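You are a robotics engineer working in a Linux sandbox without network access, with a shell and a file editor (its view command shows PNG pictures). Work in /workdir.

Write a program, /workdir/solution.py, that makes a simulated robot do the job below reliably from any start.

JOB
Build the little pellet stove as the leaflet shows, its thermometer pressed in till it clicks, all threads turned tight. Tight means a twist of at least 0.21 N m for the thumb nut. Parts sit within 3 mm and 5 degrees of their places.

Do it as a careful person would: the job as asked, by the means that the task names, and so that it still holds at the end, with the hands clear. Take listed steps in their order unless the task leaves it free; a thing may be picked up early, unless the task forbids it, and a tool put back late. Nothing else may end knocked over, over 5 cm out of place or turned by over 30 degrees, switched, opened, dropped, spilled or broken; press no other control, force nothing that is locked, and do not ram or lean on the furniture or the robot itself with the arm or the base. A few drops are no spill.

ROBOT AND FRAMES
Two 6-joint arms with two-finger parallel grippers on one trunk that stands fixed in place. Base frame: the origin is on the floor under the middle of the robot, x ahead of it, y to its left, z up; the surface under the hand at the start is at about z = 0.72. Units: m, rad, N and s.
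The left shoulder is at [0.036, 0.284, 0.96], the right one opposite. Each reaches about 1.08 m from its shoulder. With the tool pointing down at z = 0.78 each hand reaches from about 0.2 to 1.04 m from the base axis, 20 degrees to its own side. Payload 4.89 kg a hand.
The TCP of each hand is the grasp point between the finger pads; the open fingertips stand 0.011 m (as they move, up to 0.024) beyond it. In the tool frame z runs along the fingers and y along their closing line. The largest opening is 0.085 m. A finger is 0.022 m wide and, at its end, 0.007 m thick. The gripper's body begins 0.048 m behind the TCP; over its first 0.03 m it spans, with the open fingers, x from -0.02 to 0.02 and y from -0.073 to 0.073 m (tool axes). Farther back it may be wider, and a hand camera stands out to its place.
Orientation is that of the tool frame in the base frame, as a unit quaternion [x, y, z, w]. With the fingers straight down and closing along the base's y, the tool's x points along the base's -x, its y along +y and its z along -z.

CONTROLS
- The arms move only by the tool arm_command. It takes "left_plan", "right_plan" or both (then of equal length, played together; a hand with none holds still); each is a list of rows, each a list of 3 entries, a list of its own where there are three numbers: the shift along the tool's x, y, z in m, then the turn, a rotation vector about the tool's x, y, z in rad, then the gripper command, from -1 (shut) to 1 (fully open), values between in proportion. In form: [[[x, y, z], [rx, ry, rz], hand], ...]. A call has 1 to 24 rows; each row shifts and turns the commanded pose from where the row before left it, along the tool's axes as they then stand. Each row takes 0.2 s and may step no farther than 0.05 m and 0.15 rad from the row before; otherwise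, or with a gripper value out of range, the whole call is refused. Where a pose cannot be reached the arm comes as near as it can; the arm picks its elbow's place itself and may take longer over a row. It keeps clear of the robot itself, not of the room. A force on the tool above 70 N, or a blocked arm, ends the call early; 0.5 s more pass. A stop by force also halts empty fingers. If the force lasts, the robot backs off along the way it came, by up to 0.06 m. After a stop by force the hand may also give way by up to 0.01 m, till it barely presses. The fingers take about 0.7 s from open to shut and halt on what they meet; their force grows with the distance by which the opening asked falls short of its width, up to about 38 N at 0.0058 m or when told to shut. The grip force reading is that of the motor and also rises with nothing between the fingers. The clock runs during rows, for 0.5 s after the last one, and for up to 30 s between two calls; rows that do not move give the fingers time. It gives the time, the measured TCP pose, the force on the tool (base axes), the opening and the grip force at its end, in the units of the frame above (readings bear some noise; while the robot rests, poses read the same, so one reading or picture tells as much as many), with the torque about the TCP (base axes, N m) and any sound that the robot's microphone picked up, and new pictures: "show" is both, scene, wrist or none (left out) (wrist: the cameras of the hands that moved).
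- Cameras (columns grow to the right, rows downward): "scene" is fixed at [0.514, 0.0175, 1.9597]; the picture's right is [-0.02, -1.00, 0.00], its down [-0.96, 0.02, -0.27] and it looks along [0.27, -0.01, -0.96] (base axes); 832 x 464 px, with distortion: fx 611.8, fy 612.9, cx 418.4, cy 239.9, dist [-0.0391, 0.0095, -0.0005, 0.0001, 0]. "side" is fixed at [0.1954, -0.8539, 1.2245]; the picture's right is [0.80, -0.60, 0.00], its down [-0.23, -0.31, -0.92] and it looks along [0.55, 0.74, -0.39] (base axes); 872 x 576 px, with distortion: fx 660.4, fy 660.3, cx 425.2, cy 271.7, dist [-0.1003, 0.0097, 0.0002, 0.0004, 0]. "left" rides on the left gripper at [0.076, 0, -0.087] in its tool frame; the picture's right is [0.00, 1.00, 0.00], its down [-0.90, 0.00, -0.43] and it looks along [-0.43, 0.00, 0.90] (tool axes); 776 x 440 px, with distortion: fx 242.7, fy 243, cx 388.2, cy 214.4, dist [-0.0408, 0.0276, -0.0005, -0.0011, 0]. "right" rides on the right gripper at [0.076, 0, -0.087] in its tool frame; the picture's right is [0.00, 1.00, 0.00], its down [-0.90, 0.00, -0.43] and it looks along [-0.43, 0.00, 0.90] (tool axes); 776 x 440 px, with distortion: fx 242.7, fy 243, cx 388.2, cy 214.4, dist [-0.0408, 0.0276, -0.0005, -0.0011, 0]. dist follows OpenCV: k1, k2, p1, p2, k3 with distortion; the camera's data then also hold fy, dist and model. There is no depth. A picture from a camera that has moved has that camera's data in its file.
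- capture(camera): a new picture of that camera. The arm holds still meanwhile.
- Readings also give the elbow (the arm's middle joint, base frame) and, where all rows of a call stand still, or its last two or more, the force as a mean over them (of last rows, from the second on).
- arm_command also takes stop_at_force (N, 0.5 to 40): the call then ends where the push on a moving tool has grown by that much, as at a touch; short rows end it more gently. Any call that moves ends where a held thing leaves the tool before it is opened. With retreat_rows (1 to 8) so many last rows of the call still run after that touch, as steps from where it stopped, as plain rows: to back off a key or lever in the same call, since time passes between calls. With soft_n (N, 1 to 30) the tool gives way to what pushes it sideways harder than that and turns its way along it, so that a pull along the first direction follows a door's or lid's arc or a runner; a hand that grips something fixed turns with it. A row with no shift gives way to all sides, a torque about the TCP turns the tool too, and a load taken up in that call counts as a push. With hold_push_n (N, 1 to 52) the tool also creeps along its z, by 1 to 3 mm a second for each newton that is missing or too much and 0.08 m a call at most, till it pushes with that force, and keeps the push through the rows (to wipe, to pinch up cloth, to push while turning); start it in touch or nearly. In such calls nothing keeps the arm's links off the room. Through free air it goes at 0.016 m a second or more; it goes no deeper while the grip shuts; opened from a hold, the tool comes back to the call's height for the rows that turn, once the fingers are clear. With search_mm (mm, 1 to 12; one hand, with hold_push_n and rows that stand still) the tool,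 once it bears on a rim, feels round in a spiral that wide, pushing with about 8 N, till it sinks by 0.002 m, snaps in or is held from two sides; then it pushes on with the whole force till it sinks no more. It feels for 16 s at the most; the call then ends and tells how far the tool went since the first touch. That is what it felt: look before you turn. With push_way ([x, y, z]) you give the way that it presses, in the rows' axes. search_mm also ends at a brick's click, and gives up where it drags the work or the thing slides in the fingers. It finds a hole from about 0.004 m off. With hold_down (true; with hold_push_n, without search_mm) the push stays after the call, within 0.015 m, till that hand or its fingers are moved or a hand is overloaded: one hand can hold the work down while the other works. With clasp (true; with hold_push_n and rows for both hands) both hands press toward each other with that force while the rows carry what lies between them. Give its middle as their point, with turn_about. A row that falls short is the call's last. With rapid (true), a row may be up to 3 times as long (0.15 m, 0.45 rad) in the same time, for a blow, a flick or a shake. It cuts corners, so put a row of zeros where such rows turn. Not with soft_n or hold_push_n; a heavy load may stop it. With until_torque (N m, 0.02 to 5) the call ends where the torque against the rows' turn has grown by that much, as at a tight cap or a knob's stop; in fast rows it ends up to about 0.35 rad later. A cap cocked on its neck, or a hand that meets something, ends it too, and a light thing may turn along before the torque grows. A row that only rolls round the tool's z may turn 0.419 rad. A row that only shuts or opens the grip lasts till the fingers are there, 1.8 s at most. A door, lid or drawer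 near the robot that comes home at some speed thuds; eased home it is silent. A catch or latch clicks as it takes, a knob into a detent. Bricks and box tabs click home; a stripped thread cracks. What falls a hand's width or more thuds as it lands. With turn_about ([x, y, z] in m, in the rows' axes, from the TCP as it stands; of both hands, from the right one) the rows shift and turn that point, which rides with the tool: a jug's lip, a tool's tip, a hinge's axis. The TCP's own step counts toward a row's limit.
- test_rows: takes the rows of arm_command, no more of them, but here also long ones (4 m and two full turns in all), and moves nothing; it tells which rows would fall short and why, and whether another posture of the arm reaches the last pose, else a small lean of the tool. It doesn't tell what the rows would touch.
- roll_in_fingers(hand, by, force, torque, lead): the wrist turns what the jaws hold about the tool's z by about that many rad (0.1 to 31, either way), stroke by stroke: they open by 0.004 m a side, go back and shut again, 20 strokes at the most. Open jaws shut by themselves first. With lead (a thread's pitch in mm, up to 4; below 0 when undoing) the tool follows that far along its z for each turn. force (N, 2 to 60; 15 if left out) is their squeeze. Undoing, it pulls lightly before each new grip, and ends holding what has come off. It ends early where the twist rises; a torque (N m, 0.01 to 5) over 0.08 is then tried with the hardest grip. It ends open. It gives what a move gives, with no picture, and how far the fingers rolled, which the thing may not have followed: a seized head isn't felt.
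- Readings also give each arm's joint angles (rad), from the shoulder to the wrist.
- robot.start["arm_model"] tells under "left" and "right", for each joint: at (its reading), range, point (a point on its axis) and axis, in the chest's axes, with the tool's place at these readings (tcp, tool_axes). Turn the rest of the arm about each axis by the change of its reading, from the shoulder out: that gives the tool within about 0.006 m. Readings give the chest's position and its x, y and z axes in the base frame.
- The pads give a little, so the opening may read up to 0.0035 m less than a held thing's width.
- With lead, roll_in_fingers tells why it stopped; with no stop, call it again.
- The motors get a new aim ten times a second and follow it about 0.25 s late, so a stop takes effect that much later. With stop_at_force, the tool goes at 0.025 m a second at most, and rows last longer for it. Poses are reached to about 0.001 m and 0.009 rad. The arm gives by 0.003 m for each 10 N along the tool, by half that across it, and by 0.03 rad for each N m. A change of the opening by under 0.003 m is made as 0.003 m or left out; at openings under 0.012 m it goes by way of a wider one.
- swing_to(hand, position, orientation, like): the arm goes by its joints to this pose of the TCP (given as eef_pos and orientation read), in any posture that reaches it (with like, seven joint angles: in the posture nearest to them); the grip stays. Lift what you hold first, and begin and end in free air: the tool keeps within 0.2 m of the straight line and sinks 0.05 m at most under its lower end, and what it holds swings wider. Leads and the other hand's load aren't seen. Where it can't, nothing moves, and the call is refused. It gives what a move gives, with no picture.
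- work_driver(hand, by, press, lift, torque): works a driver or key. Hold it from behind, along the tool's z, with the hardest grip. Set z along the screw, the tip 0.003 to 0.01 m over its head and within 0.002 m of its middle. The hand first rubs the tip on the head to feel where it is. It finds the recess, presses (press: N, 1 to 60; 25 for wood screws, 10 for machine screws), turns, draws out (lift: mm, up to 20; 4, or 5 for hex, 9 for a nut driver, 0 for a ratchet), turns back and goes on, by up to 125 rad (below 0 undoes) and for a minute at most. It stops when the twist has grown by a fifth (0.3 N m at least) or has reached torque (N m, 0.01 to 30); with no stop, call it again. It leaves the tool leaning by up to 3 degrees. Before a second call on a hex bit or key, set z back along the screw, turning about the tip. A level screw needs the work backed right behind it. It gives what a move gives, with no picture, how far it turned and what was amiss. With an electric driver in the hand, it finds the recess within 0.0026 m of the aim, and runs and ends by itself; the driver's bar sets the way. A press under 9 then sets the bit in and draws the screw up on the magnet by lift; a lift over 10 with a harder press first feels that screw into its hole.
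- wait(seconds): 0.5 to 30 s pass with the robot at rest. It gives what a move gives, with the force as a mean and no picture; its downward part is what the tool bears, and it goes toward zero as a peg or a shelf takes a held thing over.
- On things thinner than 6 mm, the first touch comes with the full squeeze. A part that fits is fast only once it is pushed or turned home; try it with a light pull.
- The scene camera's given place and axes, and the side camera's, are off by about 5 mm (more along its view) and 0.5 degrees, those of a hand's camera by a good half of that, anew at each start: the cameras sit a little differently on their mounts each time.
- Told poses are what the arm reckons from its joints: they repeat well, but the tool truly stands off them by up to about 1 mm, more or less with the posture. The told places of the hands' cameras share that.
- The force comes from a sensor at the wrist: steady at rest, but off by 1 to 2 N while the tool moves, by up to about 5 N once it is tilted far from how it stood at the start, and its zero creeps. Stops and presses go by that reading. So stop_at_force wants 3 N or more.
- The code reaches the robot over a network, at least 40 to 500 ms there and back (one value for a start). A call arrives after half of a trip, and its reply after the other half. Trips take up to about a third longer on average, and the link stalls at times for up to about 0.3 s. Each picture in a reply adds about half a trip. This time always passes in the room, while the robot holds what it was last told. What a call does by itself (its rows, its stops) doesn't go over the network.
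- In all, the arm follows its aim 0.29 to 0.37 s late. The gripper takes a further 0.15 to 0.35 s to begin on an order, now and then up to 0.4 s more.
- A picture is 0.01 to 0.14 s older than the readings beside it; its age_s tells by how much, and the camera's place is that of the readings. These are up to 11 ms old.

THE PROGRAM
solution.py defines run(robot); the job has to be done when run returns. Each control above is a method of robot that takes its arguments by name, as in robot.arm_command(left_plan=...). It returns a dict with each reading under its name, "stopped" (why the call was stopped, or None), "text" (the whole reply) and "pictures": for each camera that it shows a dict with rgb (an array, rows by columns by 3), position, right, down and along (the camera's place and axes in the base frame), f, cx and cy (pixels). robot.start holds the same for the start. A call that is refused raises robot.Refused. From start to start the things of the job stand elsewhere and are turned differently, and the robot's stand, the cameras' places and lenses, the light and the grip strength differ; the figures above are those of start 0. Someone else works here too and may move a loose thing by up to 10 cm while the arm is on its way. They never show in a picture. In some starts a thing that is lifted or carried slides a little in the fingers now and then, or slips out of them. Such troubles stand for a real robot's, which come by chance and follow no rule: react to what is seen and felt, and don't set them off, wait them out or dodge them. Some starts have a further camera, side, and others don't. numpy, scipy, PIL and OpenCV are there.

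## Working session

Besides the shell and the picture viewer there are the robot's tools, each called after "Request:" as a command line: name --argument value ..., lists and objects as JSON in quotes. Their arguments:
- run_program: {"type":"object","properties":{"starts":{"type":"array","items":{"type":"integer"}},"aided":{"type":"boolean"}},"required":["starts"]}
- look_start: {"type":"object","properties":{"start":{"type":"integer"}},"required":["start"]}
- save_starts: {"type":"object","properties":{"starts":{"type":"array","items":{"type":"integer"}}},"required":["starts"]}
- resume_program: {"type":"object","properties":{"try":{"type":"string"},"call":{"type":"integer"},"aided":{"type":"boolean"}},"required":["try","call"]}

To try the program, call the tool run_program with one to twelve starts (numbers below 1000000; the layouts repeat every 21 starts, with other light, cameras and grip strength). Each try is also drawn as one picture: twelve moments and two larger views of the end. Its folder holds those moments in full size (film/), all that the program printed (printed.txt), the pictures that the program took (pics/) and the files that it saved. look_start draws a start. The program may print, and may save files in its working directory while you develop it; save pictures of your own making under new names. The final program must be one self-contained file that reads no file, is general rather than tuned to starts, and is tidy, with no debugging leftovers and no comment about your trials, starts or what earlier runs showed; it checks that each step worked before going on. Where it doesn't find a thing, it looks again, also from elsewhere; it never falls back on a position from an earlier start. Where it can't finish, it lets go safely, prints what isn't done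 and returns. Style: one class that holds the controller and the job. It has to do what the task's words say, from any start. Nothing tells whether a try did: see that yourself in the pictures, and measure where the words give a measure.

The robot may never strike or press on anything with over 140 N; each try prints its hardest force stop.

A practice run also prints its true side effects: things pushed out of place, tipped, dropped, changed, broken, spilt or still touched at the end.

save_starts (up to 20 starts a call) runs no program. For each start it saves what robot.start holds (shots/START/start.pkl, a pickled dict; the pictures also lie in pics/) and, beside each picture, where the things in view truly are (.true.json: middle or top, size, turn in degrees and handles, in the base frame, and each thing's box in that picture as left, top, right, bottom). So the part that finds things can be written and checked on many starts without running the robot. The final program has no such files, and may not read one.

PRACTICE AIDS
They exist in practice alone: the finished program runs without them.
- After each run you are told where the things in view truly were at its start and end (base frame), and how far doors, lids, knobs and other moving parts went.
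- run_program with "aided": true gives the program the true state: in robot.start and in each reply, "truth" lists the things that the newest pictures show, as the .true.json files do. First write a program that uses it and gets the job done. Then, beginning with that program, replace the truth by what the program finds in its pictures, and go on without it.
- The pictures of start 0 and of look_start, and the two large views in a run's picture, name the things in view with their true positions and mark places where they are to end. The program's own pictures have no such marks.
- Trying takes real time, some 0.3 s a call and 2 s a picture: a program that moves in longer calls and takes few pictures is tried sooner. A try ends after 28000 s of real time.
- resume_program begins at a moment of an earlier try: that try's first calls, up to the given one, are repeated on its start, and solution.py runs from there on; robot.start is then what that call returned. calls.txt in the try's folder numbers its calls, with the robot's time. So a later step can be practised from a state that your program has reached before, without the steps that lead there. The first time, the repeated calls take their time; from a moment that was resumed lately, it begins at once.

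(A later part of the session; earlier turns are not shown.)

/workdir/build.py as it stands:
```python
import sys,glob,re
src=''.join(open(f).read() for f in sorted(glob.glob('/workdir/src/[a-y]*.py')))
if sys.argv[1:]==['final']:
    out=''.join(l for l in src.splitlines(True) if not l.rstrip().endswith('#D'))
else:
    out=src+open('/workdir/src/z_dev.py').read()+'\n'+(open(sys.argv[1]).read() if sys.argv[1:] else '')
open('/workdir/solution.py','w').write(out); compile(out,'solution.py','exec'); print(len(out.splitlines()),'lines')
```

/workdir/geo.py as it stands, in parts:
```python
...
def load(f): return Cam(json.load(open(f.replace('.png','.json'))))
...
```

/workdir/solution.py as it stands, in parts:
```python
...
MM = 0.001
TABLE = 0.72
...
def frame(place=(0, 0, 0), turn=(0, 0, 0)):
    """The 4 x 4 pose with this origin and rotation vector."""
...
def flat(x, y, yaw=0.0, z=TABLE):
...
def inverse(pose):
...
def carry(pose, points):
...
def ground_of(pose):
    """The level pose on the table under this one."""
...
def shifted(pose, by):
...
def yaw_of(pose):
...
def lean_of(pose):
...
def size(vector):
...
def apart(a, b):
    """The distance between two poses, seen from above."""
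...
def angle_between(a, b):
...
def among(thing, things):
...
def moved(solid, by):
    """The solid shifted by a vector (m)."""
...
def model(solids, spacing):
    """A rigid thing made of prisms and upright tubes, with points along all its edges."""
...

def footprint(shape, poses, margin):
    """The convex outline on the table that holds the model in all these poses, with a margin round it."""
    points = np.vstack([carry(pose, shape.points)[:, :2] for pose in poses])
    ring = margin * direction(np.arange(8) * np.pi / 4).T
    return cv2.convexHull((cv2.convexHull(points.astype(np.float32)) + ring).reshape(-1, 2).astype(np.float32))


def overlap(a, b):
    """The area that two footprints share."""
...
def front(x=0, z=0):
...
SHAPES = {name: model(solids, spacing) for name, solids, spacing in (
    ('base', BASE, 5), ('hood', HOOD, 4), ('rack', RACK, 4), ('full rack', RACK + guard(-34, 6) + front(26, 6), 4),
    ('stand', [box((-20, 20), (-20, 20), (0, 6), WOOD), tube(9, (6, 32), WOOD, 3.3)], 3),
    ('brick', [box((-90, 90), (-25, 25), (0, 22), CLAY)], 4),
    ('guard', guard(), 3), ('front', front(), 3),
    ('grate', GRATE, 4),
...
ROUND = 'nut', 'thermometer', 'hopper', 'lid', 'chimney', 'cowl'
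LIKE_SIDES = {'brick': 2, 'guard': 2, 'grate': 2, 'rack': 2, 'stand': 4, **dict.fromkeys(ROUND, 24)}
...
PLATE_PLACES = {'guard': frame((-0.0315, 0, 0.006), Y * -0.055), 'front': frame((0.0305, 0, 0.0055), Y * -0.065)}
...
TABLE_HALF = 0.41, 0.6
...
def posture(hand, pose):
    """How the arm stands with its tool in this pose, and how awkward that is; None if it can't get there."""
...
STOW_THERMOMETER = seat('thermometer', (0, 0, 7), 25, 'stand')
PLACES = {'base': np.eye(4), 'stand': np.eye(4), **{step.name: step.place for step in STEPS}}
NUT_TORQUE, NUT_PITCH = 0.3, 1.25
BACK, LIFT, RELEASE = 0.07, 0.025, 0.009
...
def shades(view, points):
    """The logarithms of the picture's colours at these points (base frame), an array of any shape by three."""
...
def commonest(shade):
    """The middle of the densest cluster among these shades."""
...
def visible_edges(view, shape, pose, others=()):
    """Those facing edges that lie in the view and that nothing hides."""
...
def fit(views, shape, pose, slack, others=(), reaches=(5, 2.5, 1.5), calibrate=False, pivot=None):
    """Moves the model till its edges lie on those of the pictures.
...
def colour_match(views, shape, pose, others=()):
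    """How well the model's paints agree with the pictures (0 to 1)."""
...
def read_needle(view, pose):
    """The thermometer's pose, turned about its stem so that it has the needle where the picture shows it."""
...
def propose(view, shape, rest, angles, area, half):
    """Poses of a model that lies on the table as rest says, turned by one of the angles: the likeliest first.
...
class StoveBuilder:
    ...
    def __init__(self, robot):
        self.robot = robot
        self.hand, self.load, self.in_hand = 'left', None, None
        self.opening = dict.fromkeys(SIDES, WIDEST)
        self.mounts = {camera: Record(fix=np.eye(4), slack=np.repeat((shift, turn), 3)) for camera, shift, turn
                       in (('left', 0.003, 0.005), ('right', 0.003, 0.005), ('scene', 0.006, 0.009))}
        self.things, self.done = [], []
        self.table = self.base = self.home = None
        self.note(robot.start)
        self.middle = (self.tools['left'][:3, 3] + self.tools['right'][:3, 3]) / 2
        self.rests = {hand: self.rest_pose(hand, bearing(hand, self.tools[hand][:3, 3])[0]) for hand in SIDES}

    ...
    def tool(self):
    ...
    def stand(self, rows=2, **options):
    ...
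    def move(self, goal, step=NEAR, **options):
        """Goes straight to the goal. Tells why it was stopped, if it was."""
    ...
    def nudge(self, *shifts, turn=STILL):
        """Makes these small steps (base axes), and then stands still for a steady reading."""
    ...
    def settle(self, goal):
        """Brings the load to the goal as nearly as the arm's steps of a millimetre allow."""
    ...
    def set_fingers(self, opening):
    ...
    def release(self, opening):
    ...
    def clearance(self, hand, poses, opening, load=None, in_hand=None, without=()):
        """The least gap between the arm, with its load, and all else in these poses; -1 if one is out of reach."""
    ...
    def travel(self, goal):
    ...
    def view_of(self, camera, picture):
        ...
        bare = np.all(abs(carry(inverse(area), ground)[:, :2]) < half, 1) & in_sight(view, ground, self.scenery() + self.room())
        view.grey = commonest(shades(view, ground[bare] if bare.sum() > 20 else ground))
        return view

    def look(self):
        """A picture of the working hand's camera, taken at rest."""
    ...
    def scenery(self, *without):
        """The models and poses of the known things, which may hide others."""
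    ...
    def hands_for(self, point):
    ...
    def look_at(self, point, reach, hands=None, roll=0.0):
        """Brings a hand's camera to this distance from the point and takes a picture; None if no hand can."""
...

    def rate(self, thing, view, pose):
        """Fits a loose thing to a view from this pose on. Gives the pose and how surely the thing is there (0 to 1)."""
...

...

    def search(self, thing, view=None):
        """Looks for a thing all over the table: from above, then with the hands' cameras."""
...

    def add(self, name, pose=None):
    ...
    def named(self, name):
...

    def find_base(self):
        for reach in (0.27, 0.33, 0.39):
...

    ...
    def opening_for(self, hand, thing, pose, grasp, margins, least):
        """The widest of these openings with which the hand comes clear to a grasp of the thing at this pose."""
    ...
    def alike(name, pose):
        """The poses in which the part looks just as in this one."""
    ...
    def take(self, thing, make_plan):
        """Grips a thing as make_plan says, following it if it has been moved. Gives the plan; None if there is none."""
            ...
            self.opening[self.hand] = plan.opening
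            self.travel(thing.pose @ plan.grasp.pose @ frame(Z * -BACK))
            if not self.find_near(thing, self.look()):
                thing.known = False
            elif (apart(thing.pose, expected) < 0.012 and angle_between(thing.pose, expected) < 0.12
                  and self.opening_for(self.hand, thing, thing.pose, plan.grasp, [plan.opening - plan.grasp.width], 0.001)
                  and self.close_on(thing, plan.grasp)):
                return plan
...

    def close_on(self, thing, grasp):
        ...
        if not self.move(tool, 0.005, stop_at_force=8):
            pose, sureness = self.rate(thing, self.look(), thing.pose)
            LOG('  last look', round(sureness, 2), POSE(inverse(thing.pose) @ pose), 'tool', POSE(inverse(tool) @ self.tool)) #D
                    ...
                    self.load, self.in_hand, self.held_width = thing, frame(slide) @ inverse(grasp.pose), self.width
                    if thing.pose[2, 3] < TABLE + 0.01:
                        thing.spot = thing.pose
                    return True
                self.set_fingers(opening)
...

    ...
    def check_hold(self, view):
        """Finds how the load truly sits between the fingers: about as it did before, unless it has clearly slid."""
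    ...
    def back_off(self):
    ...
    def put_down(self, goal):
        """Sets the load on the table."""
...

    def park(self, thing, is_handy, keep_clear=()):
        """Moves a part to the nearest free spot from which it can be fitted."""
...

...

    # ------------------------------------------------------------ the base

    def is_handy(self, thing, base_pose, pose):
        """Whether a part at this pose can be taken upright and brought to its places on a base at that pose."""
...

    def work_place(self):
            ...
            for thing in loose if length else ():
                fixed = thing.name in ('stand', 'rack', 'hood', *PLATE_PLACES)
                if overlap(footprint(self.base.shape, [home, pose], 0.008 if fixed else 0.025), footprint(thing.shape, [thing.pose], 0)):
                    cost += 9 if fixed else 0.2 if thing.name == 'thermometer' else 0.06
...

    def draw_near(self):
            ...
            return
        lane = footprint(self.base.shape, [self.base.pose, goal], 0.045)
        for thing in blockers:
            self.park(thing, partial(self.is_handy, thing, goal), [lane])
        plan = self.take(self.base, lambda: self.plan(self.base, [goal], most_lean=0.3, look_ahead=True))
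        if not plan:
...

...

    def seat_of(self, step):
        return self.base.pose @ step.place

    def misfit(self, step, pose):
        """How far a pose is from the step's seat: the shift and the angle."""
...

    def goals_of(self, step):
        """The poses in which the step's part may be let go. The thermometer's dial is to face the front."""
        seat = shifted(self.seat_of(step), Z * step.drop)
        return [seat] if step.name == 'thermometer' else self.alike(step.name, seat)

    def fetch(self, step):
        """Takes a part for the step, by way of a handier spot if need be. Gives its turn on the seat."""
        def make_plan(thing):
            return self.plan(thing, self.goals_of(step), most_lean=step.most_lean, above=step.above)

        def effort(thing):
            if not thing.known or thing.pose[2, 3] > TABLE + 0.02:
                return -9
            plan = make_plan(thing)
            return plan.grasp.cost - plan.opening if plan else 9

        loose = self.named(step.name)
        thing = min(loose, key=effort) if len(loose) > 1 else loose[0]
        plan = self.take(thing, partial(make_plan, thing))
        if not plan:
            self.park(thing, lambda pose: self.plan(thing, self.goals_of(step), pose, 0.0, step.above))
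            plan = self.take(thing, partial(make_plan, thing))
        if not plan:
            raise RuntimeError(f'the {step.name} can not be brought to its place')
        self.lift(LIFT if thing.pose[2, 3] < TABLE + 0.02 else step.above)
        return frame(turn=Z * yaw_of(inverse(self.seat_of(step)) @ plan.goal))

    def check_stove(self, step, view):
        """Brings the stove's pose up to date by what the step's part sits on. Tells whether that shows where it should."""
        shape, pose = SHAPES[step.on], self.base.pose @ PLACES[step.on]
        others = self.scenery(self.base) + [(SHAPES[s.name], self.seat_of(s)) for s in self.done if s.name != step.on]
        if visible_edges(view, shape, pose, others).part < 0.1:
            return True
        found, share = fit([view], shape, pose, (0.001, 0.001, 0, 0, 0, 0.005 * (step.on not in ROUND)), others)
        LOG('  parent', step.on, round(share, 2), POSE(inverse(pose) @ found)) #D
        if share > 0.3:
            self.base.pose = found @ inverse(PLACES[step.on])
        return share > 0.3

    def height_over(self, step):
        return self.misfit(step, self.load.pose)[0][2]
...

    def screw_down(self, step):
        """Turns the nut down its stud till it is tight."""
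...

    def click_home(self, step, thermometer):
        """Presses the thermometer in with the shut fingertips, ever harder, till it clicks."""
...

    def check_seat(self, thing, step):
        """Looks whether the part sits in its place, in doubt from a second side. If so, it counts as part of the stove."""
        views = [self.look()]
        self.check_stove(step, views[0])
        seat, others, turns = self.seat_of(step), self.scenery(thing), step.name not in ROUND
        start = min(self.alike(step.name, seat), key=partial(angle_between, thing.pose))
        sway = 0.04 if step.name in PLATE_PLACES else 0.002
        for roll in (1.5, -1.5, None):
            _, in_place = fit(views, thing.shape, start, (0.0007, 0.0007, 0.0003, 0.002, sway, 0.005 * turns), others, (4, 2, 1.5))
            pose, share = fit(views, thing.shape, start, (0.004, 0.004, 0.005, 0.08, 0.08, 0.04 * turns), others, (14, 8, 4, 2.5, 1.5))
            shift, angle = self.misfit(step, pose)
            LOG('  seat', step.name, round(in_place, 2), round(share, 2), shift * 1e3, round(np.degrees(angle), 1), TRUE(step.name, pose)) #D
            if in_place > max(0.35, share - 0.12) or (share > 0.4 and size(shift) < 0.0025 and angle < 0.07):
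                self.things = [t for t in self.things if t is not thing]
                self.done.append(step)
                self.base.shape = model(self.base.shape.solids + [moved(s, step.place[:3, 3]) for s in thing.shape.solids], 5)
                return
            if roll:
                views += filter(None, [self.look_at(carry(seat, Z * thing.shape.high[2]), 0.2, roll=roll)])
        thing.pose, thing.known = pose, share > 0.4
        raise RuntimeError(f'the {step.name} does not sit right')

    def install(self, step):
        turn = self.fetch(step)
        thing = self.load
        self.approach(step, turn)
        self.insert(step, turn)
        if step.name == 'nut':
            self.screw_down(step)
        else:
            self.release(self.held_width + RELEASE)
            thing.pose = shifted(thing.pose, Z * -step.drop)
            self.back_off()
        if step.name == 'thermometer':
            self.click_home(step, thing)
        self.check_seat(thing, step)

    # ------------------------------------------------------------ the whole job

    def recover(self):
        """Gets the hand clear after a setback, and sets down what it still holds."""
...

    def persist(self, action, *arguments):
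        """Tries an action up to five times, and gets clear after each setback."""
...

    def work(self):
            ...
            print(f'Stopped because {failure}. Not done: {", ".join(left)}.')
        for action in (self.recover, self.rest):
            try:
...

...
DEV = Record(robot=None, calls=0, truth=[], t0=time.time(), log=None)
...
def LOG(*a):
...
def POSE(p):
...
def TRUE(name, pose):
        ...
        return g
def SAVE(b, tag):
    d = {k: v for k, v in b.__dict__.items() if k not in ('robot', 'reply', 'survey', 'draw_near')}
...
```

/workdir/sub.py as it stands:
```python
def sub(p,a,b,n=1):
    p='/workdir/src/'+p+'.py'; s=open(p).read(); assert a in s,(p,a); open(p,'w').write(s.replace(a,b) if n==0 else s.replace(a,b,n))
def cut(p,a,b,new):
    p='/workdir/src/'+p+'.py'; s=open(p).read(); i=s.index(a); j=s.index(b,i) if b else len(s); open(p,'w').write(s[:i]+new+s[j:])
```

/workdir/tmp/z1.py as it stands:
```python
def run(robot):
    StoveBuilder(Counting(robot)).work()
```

```bash
cd /workdir; cat > tmp/ed1.py <<'EOF'
from sub import *
sub('a_geometry','''def footprint(shape, poses, margin):''','''def lowest(shape, pose):
    return carry(pose, shape.points)[:, 2].min()


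def on_table(shape, pose):
    return min(lowest(shape, pose), pose[2, 3]) < TABLE + 0.003


def footprint(shape, poses, margin):''')
sub('d_control','''        view.grey = commonest(shades(view, ground[bare] if bare.sum() > 20 else ground))
''','''        view.grey = commonest(shades(view, ground[bare] if bare.sum() > 20 else ground))
        SNAP(self, camera, view) #D
''')
sub('z_dev','def SAVE(b, tag):','''def SNAP(b, camera, view):
    os.makedirs('snaps', exist_ok=True); name = f'snaps/{DEV.calls:04d}'
    cv2.imwrite(name + '.png', (view.image - 12)[..., ::-1].clip(0, 255).astype('u1'))
    pickle.dump(dict(view={k: v for k, v in vars(view).items() if k not in ('image', 'hands')}, camera=camera, hand=b.hand, tools=b.tools, width=b.width, done=len(b.done), in_hand=b.in_hand,
                     things=[(t.name, t.pose, t.known, t is b.load) for t in b.things], truth=DEV.truth, table=b.table), open(name + '.pkl', 'wb'))
def SAVE(b, tag):''')
cut('e_find','    def rate(','    def search(','''    def look_across(self, tool):
        """A picture of what lies under this pose of the tool with the hand turned well aside, if there is room for that."""
        for lift, roll in product((0.02, 0.06, 0.11), (1.4, 0.9)):
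            poses = [shifted(tool @ frame(turn=Z * roll * side), Z * lift) for side in (1, -1)]
            poses = [pose for pose in poses if self.clearance(self.hand, [pose], self.opening[self.hand]) > 0.015]
            if poses:
                self.travel(min(poses, key=lambda pose: posture(self.hand, pose).strain))
                return [self.look()]
        return []

    def rate(self, thing, views, pose):
        """Fits a loose thing to the views from this pose on. Gives the pose and how surely the thing is there (0 to 1)."""
        spins = thing.name in ROUND and lean_of(pose) < 0.3
        slack = 0.01, 0.01, 0.0003, 0, 0.05 * (thing.name in PLATE_PLACES), 0 if spins else 0.06
        others = self.scenery(thing)
        found, share = fit(views, thing.shape, pose, slack, others, (10, 5, 2.5, 1.5))
        shown = max(visible_edges(view, thing.shape, found, others).part for view in views)
        sureness = share * colour_match(views, thing.shape, found, others) * min(1.0, shown / 0.35)
        if thing.name == 'thermometer' and views[-1].mount is not self.mounts['scene']:
            found = read_needle(views[-1], found)
        return shifted(found, Z * (pose[2, 3] - found[2, 3])), sureness

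    def is_vacant(self, thing, pose):
        """Whether no other known thing is on the table where this one would be."""
        own = footprint(thing.shape, [pose], 0)
        others = [footprint(*other[:1], other[1:], 0) for other in self.scenery(thing) if on_table(*other)]
        return not on_table(thing.shape, pose) or all(
            overlap(own, other) < 0.3 * min(cv2.contourArea(own), cv2.contourArea(other)) for other in others)

    def find(self, thing, view, area, half, rests=(np.eye(4),), swing=np.pi, guesses=(), enough=0.4):
        """Searches an area of the view for a thing, turned by swing at most. Tells whether it is there."""
        poses = list(guesses)
        for rest in rests:
            sides = LIKE_SIDES.get(thing.name, 1) if lean_of(rest) < 0.3 else 1
            steps = int(min(swing, np.pi / sides) / 0.07) if sides < 24 else 0
            proposed = propose(view, thing.shape, rest, np.arange(-steps, steps + 1) * 0.07, area, half)
            poses += islice((pose for pose in islice(proposed, 60) if self.is_vacant(thing, pose)), 3)
        if rests and swing == np.pi and thing.name in ('base', 'hood', 'full rack'):
            poses += [pose @ frame(turn=Z * np.pi) for pose in poses[:3]]
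        rated = [self.rate(thing, [view], pose) for pose in poses]
        pose, sureness = max((r for r in rated if self.is_vacant(thing, r[0])), key=lambda r: r[1], default=(None, 0))
        LOG(f'  find {thing.name} {sureness:.2f} of', np.round([r[1] for r in rated], 2), POSE(pose), TRUE(thing.name, pose)) #D
        if sureness > enough:
            thing.pose, thing.known = pose, True
        return sureness > enough

    def find_near(self, thing, view):
        """Finds a thing at or near its last place, and brings the places of its neighbours up to date."""
        area = ground_of(thing.pose)
        rests = [inverse(area) @ thing.pose]
        found = (self.find(thing, view, area, (0, 0), (), guesses=[thing.pose], enough=0.55)
                 or self.find(thing, view, area, (0.025, 0.025), rests, 0.15, enough=0.65)
                 or self.find(thing, view, area, (0.13, 0.13), rests, guesses=[thing.pose]))
        for other in self.things:
            if not among(other, (thing, self.base, self.load)) and other.known and apart(other.pose, area) < 0.2:
                pose, sureness = self.rate(other, [view], other.pose)
                other.pose = pose if sureness > 0.55 else other.pose
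        return found

''')
cut('e_find','    def find_base(',None,'''    def find_base(self, hands=None):
        """Looks at the base from near by and finds its pose. Gives the view."""
        for reach in (0.27, 0.33, 0.39):
            view = self.look_at(carry(self.base.pose, Z * self.base.shape.high[2] / 2), reach, hands)
            if view and self.find_near(self.base, view):
                return view
        raise RuntimeError('the base does not show where it should be')

    def calibrate(self):
        """Finds how the hands' cameras truly sit, from pictures of the base with each hand turned to all sides."""
        base = self.base
        for hand in self.hands_for(base.pose[:3, 3])[::-1]:
            views = [self.look_at(carry(base.pose, Z * 0.03), reach, [hand], roll)
                     for reach, roll in ((0.2, 1.9), (0.3, 0.6), (0.2, -0.6), (0.27, -1.9))]
            views = [view for view in views if view]
            if len(views) < 3:
                continue
            mount, before, results = self.mounts[hand], self.mounts[hand].fix, []
            for depth in (0, -0.007, 0.007, -0.013, 0.013):
                mount.fix = before @ frame(Z * depth)
                pose, share = fit(views, base.shape, base.pose, (0.01, 0.01, 0, 0, 0, 0.05), self.scenery(base),
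                                  (14, 10, 6, 3, 2, 1.5, 1.5), calibrate=True)
                LOG('calibrated', hand, len(views), round(share, 2), POSE(mount.fix), POSE(pose)) #D
                results.append((share, pose, mount.fix))
                if share > 0.62:
                    break
            share, pose, fix = max(results, key=lambda result: result[0])
            if share < 0.45:
                mount.fix = before
                raise RuntimeError('the pictures of the base do not agree')
            base.pose, mount.fix = pose, fix
''')
# ---- f_job
sub('f_job','''            self.travel(thing.pose @ plan.grasp.pose @ frame(Z * -BACK))
            if not self.find_near(thing, self.look()):
                thing.known = False
            elif (apart(thing.pose, expected) < 0.012 and angle_between(thing.pose, expected) < 0.12
''','''            before = thing.pose @ plan.grasp.pose @ frame(Z * -BACK)
            views = self.look_across(before) if thing.name in ('guard', 'nut') else []
            self.travel(before)
            views.append(self.look())
            if not self.find_near(thing, views[-1]):
                thing.known = False
                continue
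            if len(views) > 1:
                pose, sureness = self.rate(thing, views, thing.pose)
                LOG('  both', round(sureness, 2), POSE(pose), TRUE(thing.name, pose)) #D
                thing.pose = pose if sureness > 0.45 else thing.pose
            if (apart(thing.pose, expected) < 0.012 and angle_between(thing.pose, expected) < 0.12
''')
sub('f_job','''                  and self.opening_for(self.hand, thing, thing.pose, plan.grasp, [plan.opening - plan.grasp.width], 0.001)
                  and self.close_on''','''                    and self.opening_for(self.hand, thing, thing.pose, plan.grasp, [plan.opening - plan.grasp.width], 0.001)
                    and self.close_on''')
sub('f_job','self.rate(thing, self.look(), thing.pose)','self.rate(thing, [self.look()], thing.pose)')
sub('f_job','''                    if thing.pose[2, 3] < TABLE + 0.01:
                        thing.spot = thing.pose
''','')
cut('f_job','    def park(','    # ------------------------------------------------------------ the base','''    def free_spots(self, thing, keep_clear=()):
        """Upright poses for a thing on the bare table, off the other things and the models' lanes in keep_clear.

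        Roomy ones come first, and of those the nearest.
        """
        spots = carry(self.table, [(x, y, 0) for x in np.arange(-0.36, 0.2, 0.02) for y in np.arange(-0.56, 0.57, 0.02)])
        spots = sorted(spots, key=lambda spot: size(spot - thing.pose[:3, 3]))
        turns = [0] if thing.name in ROUND else np.radians([0, 30, -30, 60, -60, 90, -90, 120, -120, 150, -150, 180])
        outlines = [(turn, footprint(thing.shape, [flat(0, 0, turn)], 0)) for turn in np.add(turns, yaw_of(thing.pose))]
        for margin in (0.035, 0.018):
            taken = [footprint(shape, [pose], margin) for shape, pose in self.scenery(thing)]
            taken += [footprint(shape, poses, margin + 0.01) for shape, poses in keep_clear]
            for spot, (turn, outline) in product(spots, outlines):
                own = outline + spot[:2].astype(np.float32)
                corners = carry(inverse(self.table), np.insert(own[:, 0], 2, TABLE, 1))[:, :2]
                if np.all(abs(corners) < np.subtract(TABLE_HALF, 0.04)) and not any(overlap(own, other) for other in taken):
                    yield flat(*spot[:2], turn)

    def park(self, thing, is_handy, keep_clear=()):
        """Moves a part to the nearest free spot from which it can be fitted; the thermometer goes into its stand."""
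        def make_plan():
            plans = (self.plan(thing, self.alike(thing.name, pose))
                     for pose in self.free_spots(thing, keep_clear) if is_handy(pose))
            return next(filter(None, plans), None)

        if thing.name == 'thermometer':
            return self.stow(thing)
        plan = self.take(thing, make_plan)
        if not plan:
            raise RuntimeError(f'the {thing.name} is out of reach')
        LOG('park', thing.name, POSE(plan.goal)) #D
        self.lift()
        self.put_down(plan.goal)

''')
sub('f_job','''                fixed = thing.name in ('stand', 'rack', 'hood', *PLATE_PLACES)
''','''                fixed = thing.name in ('stand', 'rack', 'hood') or not on_table(thing.shape, thing.pose)
''')
sub('f_job','''        lane = footprint(self.base.shape, [self.base.pose, goal], 0.045)
        for thing in blockers:
            self.park(thing, partial(self.is_handy, thing, goal), [lane])
''','''        for thing in blockers:
            self.park(thing, partial(self.is_handy, thing, goal), [(self.base.shape, [self.base.pose, goal])])
''')
# ---- g_seat
cut('g_seat','    def seat_of(','    def misfit(','''    def host_of(self, step):
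        """What the step's part goes on: the stove as far as it is built, or the thermometer's stand."""
        return self.named('stand')[0] if step.on == 'stand' else self.base

    def seat_of(self, step):
        return self.host_of(step).pose @ step.place

    def over_seat(self, step, height):
        """The tool's pose that has the load this high over its seat."""
        return self.seat_of(step) @ frame(Z * height) @ self.turn @ inverse(self.in_hand)

''')
cut('g_seat','    def goals_of(','    def screw_down(','''    def goals_of(self, step):
        """The poses in which the step's part may be let go. On the hood, the thermometer's dial is to face the front."""
        seat = shifted(self.seat_of(step), Z * step.drop)
        return [seat] if (step.name, step.on) == ('thermometer', 'hood') else self.alike(step.name, seat)

    def measure(self, step, views):
        """Brings the host's pose up to date by the very part that the step's part sits on. Tells how well that shows."""
        host = self.host_of(step)
        shape, pose = SHAPES[step.on], host.pose @ PLACES[step.on]
        others = self.scenery(host) + [(SHAPES[s.name], self.seat_of(s)) for s in self.done if s.name != step.on]
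        if max(visible_edges(view, shape, pose, others).part for view in views) < 0.1:
            return 1.0
        found, share = fit(views, shape, pose, (0.001, 0.001, 0, 0, 0, 0.005 * (step.on not in ROUND)), others)
        LOG('  parent', step.on, round(share, 2), POSE(inverse(pose) @ found)) #D
        if share > 0.35:
            host.pose = found @ inverse(PLACES[step.on])
        return share

    def fetch(self, step):
        """Takes a part for the step, by way of a handier spot if need be."""
        def make_plan(thing):
            return self.plan(thing, self.goals_of(step), most_lean=step.most_lean, above=step.above)

        def effort(thing):
            if not thing.known or thing.pose[2, 3] > TABLE + 0.02:
                return -9
            plan = make_plan(thing)
            return plan.grasp.cost - plan.opening if plan else 9

        loose = self.named(step.name)
        thing = min(loose, key=effort) if len(loose) > 1 else loose[0]
        if step.name in BULKY and (plan := make_plan(thing)):
            self.measure(step, [self.find_base([plan.hand])])
        plan = self.take(thing, partial(make_plan, thing))
        if not plan and step.on != 'stand':
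            self.park(thing, lambda pose: self.plan(thing, self.goals_of(step), pose, 0.0, step.above))
            plan = self.take(thing, partial(make_plan, thing))
        if not plan:
            raise RuntimeError(f'the {step.name} can not be brought to its place')
        self.turn = step.lean @ frame(turn=Z * yaw_of(inverse(self.seat_of(step)) @ plan.goal))
        self.lift(LIFT if on_table(thing.shape, thing.pose) else step.above)

    def height_over(self, step):
        return self.misfit(step, self.load.pose)[0][2]

    def lower(self, step, force):
        """Lowers the load till it is in place or bears with this force."""
        beyond = -step.drop if step.drop else 0.003 + 0.0003 * force - step.short
        self.move(shifted(self.tool, -Z * (self.height_over(step) + beyond)), 0.0015, stop_at_force=force)
        LOG('  lowered', 'F', self.force, 'M', self.moment, self.misfit(step, self.load.pose)[0] * 1e3) #D

    def push_down(self, force, **options):
        self.stand(hold_push_n=force, push_way=(-Z @ self.tool[:3, :3]).tolist(), **options)

    def approach(self, step):
        """Carries the load over its seat, following the host if it has been moved."""
        for _ in range(3):
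            seat = self.seat_of(step)
            self.travel(self.over_seat(step, step.above))
            view = self.look()
            self.check_hold(view)
            if step.name in BULKY or (self.measure(step, [view]) > 0.2 and apart(seat, self.seat_of(step)) < 0.003):
                return
            if not self.find_near(self.host_of(step), view):
                break
        raise RuntimeError(f'the {step.on} does not show where it should be')

    def probe(self, step):
        """Feels the load down past the rims, a millimetre at a time. Where it touches, it tries a little to one side."""
        untried = [np.array((x, y, 0)) for x, y in product(range(-3, 4), repeat=2) if 0 < np.hypot(x, y) <= 3]
        here = np.zeros(3)
        self.nudge()
        force, moment = self.force, self.moment
        while untried and self.height_over(step) > step.narrows:
            self.nudge(-Z * MM)
            push, lever = self.force - force, np.cross(Z, self.moment - moment)
            LOG('    probe', here, self.misfit(step, self.load.pose)[0] * 1e3, push, lever) #D
            if push[2] > 1.2 or size(push) > 2.5 or size(lever) > 0.07:
                away = push * (0.5, 0.5, 0) - lever / max(0.07, size(lever))
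                there = untried.pop(np.argmin([size(o) + 0.5 * size(o - here) - (o - here) @ away for o in untried]))
                self.nudge(Z * 2 * MM, (there - here) * MM)
                here = there

    def set_snug(self, step):
        """Slides the load over to the side that it is to rest against."""
        way = self.seat_of(step)[:3, :3] @ step.snug
        self.nudge()
        force = self.force
        for _ in range(4):
            self.nudge(way * MM)
            LOG('    snug', self.misfit(step, self.load.pose)[0] * 1e3, self.force - force) #D
            if (force - self.force) @ way > 0.8:
                break

    def insert(self, step):
        """Brings the load to its seat by sight and into it by feel."""
        for _ in range(3):
            self.move(self.over_seat(step, step.depth + 0.008), 0.005, stop_at_force=6)
            view = self.look()
            self.check_hold(view)
            if step.name not in BULKY:
                self.measure(step, [view])
            self.settle(self.over_seat(step, step.depth + 0.003) @ self.in_hand)
            if step.name not in ROUND:
                self.probe(step)
            if step.snug.any() and self.height_over(step) < step.depth - 0.002:
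                self.move(shifted(self.tool, Z * min(0, step.short + 0.002 - self.height_over(step))), 0.0015, stop_at_force=4)
                self.set_snug(step)
            for force in (4, step.push):
                self.lower(step, force)
                if abs(self.height_over(step) - step.depth) < 0.003:
                    self.push_down(step.push, search_mm=3)
                    LOG('  searched', 'F', self.force, self.misfit(step, self.load.pose)[0] * 1e3) #D
                if self.height_over(step) < step.short + 0.002:
                    break
            self.check_hold(self.look())
            shift, angle = self.misfit(step, self.load.pose)
            LOG('  before release', shift * 1e3, round(np.degrees(angle), 1)) #D
            if size(shift[:2]) < 0.0045 and shift[2] < step.short + 0.003 and angle < 0.07:
                return
            self.move(shifted(self.tool, Z * (step.depth + 0.008 - shift[2])), 0.003)
        raise RuntimeError(f'the {step.name} does not go into its place')

''')
cut('g_seat','    def check_seat(','    def persist(','''    def check_seat(self, thing, step):
        """Looks from two sides whether the part sits in its place. If so, it counts as part of the stove from now on."""
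        views = [self.look()]
        views += self.look_across(self.tool)
        self.measure(step, views)
        seat, others, turns = self.seat_of(step), self.scenery(thing), step.name not in ROUND
        start = min(self.alike(step.name, seat), key=partial(angle_between, thing.pose))
        sway = 0.04 if step.name in PLATE_PLACES else 0.002
        _, in_place = fit(views, thing.shape, start, (0.0007, 0.0007, 0.0003, 0.002, sway, 0.005 * turns), others, (4, 2, 1.5))
        pose, share = fit(views, thing.shape, start, (0.004, 0.004, 0.005, 0.08, 0.08, 0.04 * turns), others, (14, 8, 4, 2.5, 1.5))
        shift, angle = self.misfit(step, pose)
        LOG('  seat', step.name, round(in_place, 2), round(share, 2), shift * 1e3, round(np.degrees(angle), 1), TRUE(step.name, pose)) #D
        astray = share > in_place + 0.1 and (size(shift[:2]) > 0.0035 or shift[2] > 0.003)
        if astray or max(in_place, share) < 0.35:
            thing.pose, thing.known = pose, share > 0.4
            raise RuntimeError(f'the {step.name} does not sit right')
        self.things = [t for t in self.things if t is not thing]
        self.done.append(step)
        self.base.shape = model(self.base.shape.solids + [moved(s, step.place[:3, 3]) for s in thing.shape.solids], 5)

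    def bring(self, step):
        """Puts a part where the step says, and gives it."""
        if not self.load:
            self.fetch(step)
        thing = self.load
        self.approach(step)
        self.insert(step)
        if step.name == 'nut':
            self.screw_down(step)
        else:
            self.release(self.held_width + RELEASE)
            thing.pose = shifted(thing.pose, Z * -step.drop)
            self.back_off()
        return thing

    def stow(self, thermometer):
        """Puts the thermometer into its stand, since it would topple on the bare table."""
        if not on_table(thermometer.shape, thermometer.pose) and not self.load:
            raise RuntimeError('the thermometer is out of reach in its stand')
        self.bring(STOW_THERMOMETER)
        thermometer.known = self.find_near(thermometer, self.look())

    def install(self, step):
        thing = self.bring(step)
        if step.name == 'thermometer':
            self.click_home(step, thing)
        self.check_seat(thing, step)

    # ------------------------------------------------------------ the whole job

    def recover(self, for_good=False):
        """Gets the hand clear after a setback. It sets down what it holds; what can't stand, only when giving up."""
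        thing = self.load
        if not thing:
            self.set_fingers(max(self.width, self.opening[self.hand]))
        elif thing is self.base:
            self.release(self.held_width + 0.02)
            self.back_off()
        else:
            self.lift()
            if for_good or thing.name not in ('thermometer', *PLATE_PLACES):
                poses = (pose for spot in self.free_spots(thing) for pose in self.alike(thing.name, spot)
                         if self.clearance(self.hand, [pose @ inverse(self.in_hand)], self.width + 0.012, without=[thing]) > 0.002)
                goal = next(poses, None)
                if goal is None:
                    raise RuntimeError(f'there is no room to set the {thing.name} down')
                self.put_down(goal)

''')
sub('g_seat','for action in (self.recover, self.rest):','for action in (partial(self.recover, True), self.rest):')
sub('c_steps','NUT_TORQUE,',"BULKY = 'hood', 'front'  # in the hand, these hide the stove from its camera\nNUT_TORQUE,")
sub('d_control',"self.hand, self.load, self.in_hand = 'left', None, None","self.hand = 'left'\n        self.load = self.in_hand = self.held_width = self.turn = None")
EOF
./py tmp/ed1.py && python3 build.py tmp/z1.py && python3 -m pyflakes solution.py 2>&1 | head
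```

```text
1734 lines
python3.13: No module named pyflakes
```

Request:
run_program --starts '[105,101,107,112,113,117]' --aided true

```text
start 105: the program ran to its end; ended at 2446 s after 984 calls; force stops 0; side effects: ov base was pushed out of place; picture: runs/023_start105/film.png
truly, at the start (base frame, m): fire brick middle [0.817, -0.173, 0.731], turned -90.0 degrees; fire brick middle [0.819, -0.257, 0.731], turned -96.0 degrees; fire brick middle [0.817, -0.333, 0.731], turned -90.0 degrees; fire brick middle [0.775, -0.4, 0.731], turned -92.0 degrees; flame guard middle [0.965, -0.329, 0.752], turned -98.0 degrees; stove front middle [1.017, -0.336, 0.775], turned -98.0 degrees; fire grate middle [0.871, -0.492, 0.738], turned 14.0 degrees; stove hood middle [1.024, 0.36, 0.786], turned -91.0 degrees; chimney pipe middle [0.775, 0.28, 0.77], turned -75.0 degrees; rain cowl middle [0.687, 0.484, 0.742], turned -160.0 degrees; pellet hopper middle [0.639, 0.254, 0.748], turned -155.0 degrees; hopper lid middle [0.595, 0.08, 0.734], turned -39.0 degrees; thumb nut middle [0.691, -0.022, 0.727], turned 91.0 degrees; thumb nut middle [0.817, 0.477, 0.727], turned -96.0 degrees; stove thermometer middle [0.603, 0.377, 0.738], turned 145.0 degrees; thermometer block middle [0.757, 0.2, 0.736], turned -90.0 degrees
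truly, at the end (base frame, m): fire brick middle [0.69, 0.089, 0.761], turned -89.0 degrees; fire brick middle [0.691, -0.064, 0.761], turned -90.0 degrees; fire brick middle [0.69, -0.013, 0.761], turned -89.0 degrees; fire brick middle [0.691, 0.039, 0.761], turned -89.0 degrees; flame guard middle [0.786, 0.013, 0.776], turned -89.0 degrees; stove front middle [0.577, 0.012, 0.8], turned -89.0 degrees; fire grate middle [0.828, 0.015, 0.768], turned -90.0 degrees; stove hood middle [0.731, 0.014, 0.816], turned -89.0 degrees; chimney pipe middle [0.775, 0.28, 0.77], turned -75.0 degrees; rain cowl middle [0.687, 0.484, 0.742], turned -160.0 degrees; pellet hopper middle [0.623, 0.315, 0.748], turned -158.0 degrees; hopper lid middle [0.565, 0.192, 0.734], turned -39.0 degrees; thumb nut middle [0.726, 0.153, 0.812], turned 86.0 degrees; thumb nut middle [0.729, -0.127, 0.812], turned 170.0 degrees; stove thermometer middle [0.7, -0.033, 0.852], turned -90.0 degrees
the hood slipped out of the fingers; trying again
the hopper slipped out of the fingers; trying again
the hopper is nowhere to be seen; trying again
the hopper is nowhere to be seen; trying again
the hopper is nowhere to be seen; trying again
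Stopped because the hopper is nowhere to be seen. Not done: hopper, lid, chimney, cowl.

start 101: the program ran to its end; ended at 2198 s after 996 calls; force stops 0; side effects: none; picture: runs/023_start101/film.png
truly, at the start (base frame, m): fire brick middle [0.696, -0.161, 0.731], turned -94.0 degrees; fire brick middle [0.452, -0.279, 0.731], turned 26.0 degrees; fire brick middle [0.681, -0.274, 0.731], turned -94.0 degrees; fire brick middle [0.678, -0.372, 0.731], turned -90.0 degrees; flame guard middle [0.834, -0.202, 0.752], turned -96.0 degrees; stove front middle [0.886, -0.208, 0.775], turned -96.0 degrees; fire grate middle [0.636, -0.46, 0.738], turned 161.0 degrees; stove hood middle [0.934, 0.449, 0.786], turned 73.0 degrees; chimney pipe middle [0.433, 0.326, 0.77], turned -80.0 degrees; rain cowl middle [0.633, 0.619, 0.742], turned -41.0 degrees; pellet hopper middle [0.405, 0.225, 0.748], turned -67.0 degrees; hopper lid middle [0.542, 0.394, 0.734], turned -158.0 degrees; thumb nut middle [0.557, 0.211, 0.727], turned 2.0 degrees; thumb nut middle [0.725, 0.574, 0.727], turned -80.0 degrees; stove thermometer middle [0.529, 0.512, 0.738], turned 134.0 degrees; thermometer block middle [0.607, 0.25, 0.736], turned -90.0 degrees
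truly, at the end (base frame, m): fire brick middle [0.697, 0.157, 0.761], turned -90.0 degrees; fire brick middle [0.698, 0.004, 0.761], turned 90.0 degrees; fire brick middle [0.698, 0.054, 0.761], turned -90.0 degrees; fire brick middle [0.698, 0.107, 0.761], turned -90.0 degrees; flame guard middle [0.794, 0.081, 0.776], turned 90.0 degrees; stove front middle [0.585, 0.081, 0.8], turned -90.0 degrees; fire grate middle [0.836, 0.079, 0.768], turned -90.0 degrees; stove hood middle [0.739, 0.079, 0.816], turned -90.0 degrees; chimney pipe middle [0.645, 0.08, 0.9], turned -96.0 degrees; rain cowl middle [0.645, 0.079, 0.962], turned -132.0 degrees; pellet hopper middle [0.836, 0.078, 0.866], turned -67.0 degrees; hopper lid middle [0.836, 0.078, 0.902], turned 172.0 degrees; thumb nut middle [0.735, 0.22, 0.812], turned -38.0 degrees; thumb nut middle [0.735, -0.06, 0.812], turned -168.0 degrees; stove thermometer middle [0.707, 0.033, 0.853], turned -90.0 degrees
The stove is built.

start 107: the program ran to its end; ended at 1372 s after 600 calls; force stops 0; side effects: ov base was pushed out of place; picture: runs/023_start107/film.png
truly, at the start (base frame, m): fire brick middle [0.638, 0.029, 0.731], turned 1.0 degrees; fire brick middle [0.691, -0.143, 0.731], turned -79.0 degrees; fire brick middle [0.596, -0.303, 0.731], turned -158.0 degrees; fire brick middle [0.765, -0.355, 0.731], turned -99.0 degrees; flame guard middle [0.915, -0.276, 0.752], turned -99.0 degrees; stove front middle [0.967, -0.284, 0.775], turned -99.0 degrees; fire grate middle [0.751, -0.505, 0.738], turned -111.0 degrees; stove hood middle [1.03, 0.426, 0.786], turned 1.0 degrees; chimney pipe middle [0.566, 0.344, 0.77], turned 148.0 degrees; rain cowl middle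 [0.52, 0.493, 0.742], turned 73.0 degrees; pellet hopper middle [0.613, 0.474, 0.748], turned -7.0 degrees; hopper lid middle [0.725, 0.33, 0.734], turned 155.0 degrees; thumb nut middle [0.81, 0.33, 0.727], turned 71.0 degrees; thumb nut middle [0.737, 0.405, 0.727], turned -136.0 degrees; stove thermometer middle [0.712, 0.563, 0.738], turned 60.0 degrees; thermometer block middle [0.707, 0.25, 0.736], turned -90.0 degrees
truly, at the end (base frame, m): fire brick middle [0.682, -0.003, 0.761], turned 90.0 degrees; fire brick middle [0.681, 0.151, 0.761], turned -90.0 degrees; fire brick middle [0.682, 0.1, 0.761], turned -90.0 degrees; fire brick middle [0.679, 0.049, 0.768], turned -90.0 degrees; flame guard middle [0.915, -0.276, 0.752], turned -99.0 degrees; stove front middle [0.967, -0.284, 0.775], turned -99.0 degrees; fire grate middle [0.751, -0.505, 0.738], turned -111.0 degrees; stove hood middle [1.03, 0.426, 0.786], turned 1.0 degrees; chimney pipe middle [0.566, 0.344, 0.77], turned 148.0 degrees; rain cowl middle [0.52, 0.493, 0.742], turned 73.0 degrees; pellet hopper middle [0.613, 0.474, 0.748], turned -7.0 degrees; hopper lid middle [0.725, 0.33, 0.734], turned 155.0 degrees; thumb nut middle [0.81, 0.33, 0.727], turned 71.0 degrees; thumb nut middle [0.737, 0.405, 0.727], turned -136.0 degrees; stove thermometer middle [0.712, 0.563, 0.738], turned 60.0 degrees
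the brick slipped out of the fingers; trying again
the brick does not sit right; trying again
the brick does not sit right; trying again
the brick is out of reach; trying again
Stopped because the brick is out of reach. Not done: brick, guard, grate, hood, nut, nut, thermometer, front, hopper, lid, chimney, cowl.

start 112: the program ran to its end; ended at 1636 s after 949 calls; force stops 0; side effects: ov dial is still touched; picture: runs/023_start112/film.png
truly, at the start (base frame, m): fire brick middle [0.767, -0.223, 0.731], turned -90.0 degrees; fire brick middle [0.735, -0.301, 0.731], turned 87.0 degrees; fire brick middle [0.767, -0.392, 0.731], turned -92.0 degrees; fire brick middle [0.792, -0.464, 0.731], turned -88.0 degrees; flame guard middle [0.91, -0.281, 0.752], turned -108.0 degrees; stove front middle [0.96, -0.297, 0.775], turned -108.0 degrees; fire grate middle [0.711, -0.563, 0.738], turned -156.0 degrees; stove hood middle [1.023, 0.37, 0.786], turned -80.0 degrees; chimney pipe middle [0.743, 0.251, 0.77], turned 67.0 degrees; rain cowl middle [0.636, 0.419, 0.742], turned 60.0 degrees; pellet hopper middle [0.596, -0.025, 0.748], turned -5.0 degrees; hopper lid middle [0.58, 0.201, 0.734], turned 178.0 degrees; thumb nut middle [0.609, -0.154, 0.727], turned -3.0 degrees; thumb nut middle [0.606, 0.292, 0.727], turned -119.0 degrees; stove thermometer middle [0.636, 0.085, 0.738], turned 163.0 degrees; thermometer block middle [0.707, 0.15, 0.736], turned -90.0 degrees
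truly, at the end (base frame, m): fire brick middle [0.578, -0.296, 0.731], turned 180.0 degrees; fire brick middle [0.735, -0.301, 0.731], turned 87.0 degrees; fire brick middle [0.767, -0.392, 0.731], turned -92.0 degrees; fire brick middle [0.792, -0.464, 0.731], turned -88.0 degrees; flame guard middle [0.91, -0.281, 0.752], turned -108.0 degrees; stove front middle [0.96, -0.297, 0.775], turned -108.0 degrees; fire grate middle [0.711, -0.563, 0.738], turned -156.0 degrees; stove hood middle [1.023, 0.37, 0.786], turned -80.0 degrees; chimney pipe middle [0.743, 0.251, 0.77], turned 67.0 degrees; rain cowl middle [0.636, 0.419, 0.742], turned 60.0 degrees; pellet hopper middle [0.497, -0.017, 0.748], turned -4.0 degrees; hopper lid middle [0.58, 0.201, 0.734], turned 178.0 degrees; thumb nut middle [0.516, -0.156, 0.727], turned -2.0 degrees; thumb nut middle [0.606, 0.292, 0.727], turned -119.0 degrees; stove thermometer middle [0.336, 0.334, 1.049], turned -169.0 degrees
the thermometer does not go into its place; trying again
the base is out of reach; trying again
the brick does not go into its place; trying again
the brick does not go into its place; trying again
the brick does not go into its place; trying again
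the brick does not go into its place; trying again
Stopped because the brick does not go into its place. Not done: brick, brick, brick, brick, guard, grate, hood, nut, nut, thermometer, front, hopper, lid, chimney, cowl.

start 113: the program ran to its end; ended at 793 s after 285 calls; force stops 0; side effects: ov base was pushed out of place; picture: runs/023_start113/film.png
truly, at the start (base frame, m): fire brick middle [0.881, -0.073, 0.731], turned -90.0 degrees; fire brick middle [0.864, -0.179, 0.731], turned -79.0 degrees; fire brick middle [0.876, -0.321, 0.731], turned 95.0 degrees; fire brick middle [0.665, -0.206, 0.731], turned 10.0 degrees; flame guard middle [1.003, -0.251, 0.752], turned -91.0 degrees; stove front middle [1.056, -0.253, 0.775], turned -91.0 degrees; fire grate middle [0.831, -0.457, 0.738], turned -71.0 degrees; stove hood middle [1.02, 0.464, 0.786], turned -87.0 degrees; chimney pipe middle [0.701, 0.498, 0.77], turned -4.0 degrees; rain cowl middle [0.697, 0.632, 0.742], turned -117.0 degrees; pellet hopper middle [0.815, 0.422, 0.748], turned -100.0 degrees; hopper lid middle [0.699, 0.284, 0.734], turned 111.0 degrees; thumb nut middle [0.75, 0.564, 0.727], turned 99.0 degrees; thumb nut middle [0.82, 0.529, 0.727], turned -163.0 degrees; stove thermometer middle [0.719, 0.382, 0.738], turned -98.0 degrees; thermometer block middle [0.807, 0.3, 0.736], turned -90.0 degrees
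truly, at the end (base frame, m): fire brick middle [0.691, 0.004, 0.761], turned 91.0 degrees; fire brick middle [0.691, 0.054, 0.761], turned -89.0 degrees; fire brick middle [0.691, 0.104, 0.761], turned 91.0 degrees; fire brick middle [0.691, 0.154, 0.761], turned 91.0 degrees; flame guard middle [1.003, -0.251, 0.752], turned -91.0 degrees; stove front middle [1.055, -0.253, 0.775], turned -91.0 degrees; fire grate middle [0.831, -0.457, 0.738], turned -71.0 degrees; stove hood middle [1.02, 0.464, 0.786], turned -87.0 degrees; chimney pipe middle [0.701, 0.498, 0.77], turned -4.0 degrees; rain cowl middle [0.697, 0.632, 0.742], turned -117.0 degrees; pellet hopper middle [0.815, 0.422, 0.748], turned -100.0 degrees; hopper lid middle [0.699, 0.284, 0.734], turned 111.0 degrees; thumb nut middle [0.75, 0.564, 0.727], turned 99.0 degrees; thumb nut middle [0.82, 0.529, 0.727], turned -163.0 degrees; stove thermometer middle [0.719, 0.382, 0.738], turned -98.0 degrees
the guard is out of reach; trying again
the guard is out of reach; trying again
the guard is out of reach; trying again
the guard is out of reach; trying again
Stopped because the guard is out of reach. Not done: guard, grate, hood, nut, nut, thermometer, front, hopper, lid, chimney, cowl.

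start 117: the program ran to its end; ended at 2695 s after 1293 calls; force stops 0; side effects: none; picture: runs/023_start117/film.png
truly, at the start (base frame, m): fire brick middle [0.361, -0.714, 0.731], turned -144.0 degrees; fire brick middle [0.39, -0.471, 0.731], turned -48.0 degrees; fire brick middle [0.225, -0.734, 0.731], turned -119.0 degrees; fire brick middle [0.085, -0.774, 0.731], turned 53.0 degrees; flame guard middle [0.394, -0.918, 0.752], turned -140.0 degrees; stove front middle [0.427, -0.958, 0.775], turned -140.0 degrees; fire grate middle [0.288, -0.93, 0.738], turned 44.0 degrees; stove hood middle [0.863, -0.419, 0.786], turned -134.0 degrees; chimney pipe middle [0.939, -0.197, 0.77], turned 51.0 degrees; rain cowl middle [0.821, -0.127, 0.742], turned -164.0 degrees; pellet hopper middle [0.635, -0.107, 0.748], turned 137.0 degrees; hopper lid middle [0.756, -0.207, 0.734], turned 117.0 degrees; thumb nut middle [0.618, -0.233, 0.727], turned -176.0 degrees; thumb nut middle [1.051, -0.341, 0.727], turned 144.0 degrees; stove thermometer middle [0.579, -0.318, 0.738], turned -43.0 degrees; slotted block middle [0.415, -0.944, 0.732], turned -140.0 degrees
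truly, at the end (base frame, m): fire brick middle [0.496, -0.632, 0.761], turned -135.0 degrees; fire brick middle [0.532, -0.597, 0.761], turned -135.0 degrees; fire brick middle [0.569, -0.56, 0.761], turned -135.0 degrees; fire brick middle [0.604, -0.524, 0.761], turned 45.0 degrees; flame guard middle [0.618, -0.645, 0.776], turned 45.0 degrees; stove front middle [0.47, -0.497, 0.8], turned -135.0 degrees; fire grate middle [0.646, -0.677, 0.768], turned -135.0 degrees; stove hood middle [0.578, -0.607, 0.816], turned -135.0 degrees; chimney pipe middle [0.512, -0.54, 0.9], turned 22.0 degrees; rain cowl middle [0.512, -0.54, 0.961], turned 151.0 degrees; pellet hopper middle [0.646, -0.676, 0.866], turned 94.0 degrees; hopper lid middle [0.647, -0.676, 0.902], turned 87.0 degrees; thumb nut middle [0.675, -0.506, 0.812], turned 116.0 degrees; thumb nut middle [0.477, -0.704, 0.812], turned 98.0 degrees; stove thermometer middle [0.523, -0.617, 0.852], turned -128.0 degrees; thermometer block middle [0.606, -0.394, 0.736], turned -135.0 degrees
the brick does not sit right; trying again
the brick does not sit right; trying again
row 1 steps farther than a row can; nothing moved; trying again
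row 1 steps farther than a row can; nothing moved; trying again
the hood does not go into its place; trying again
The stove is built.
```

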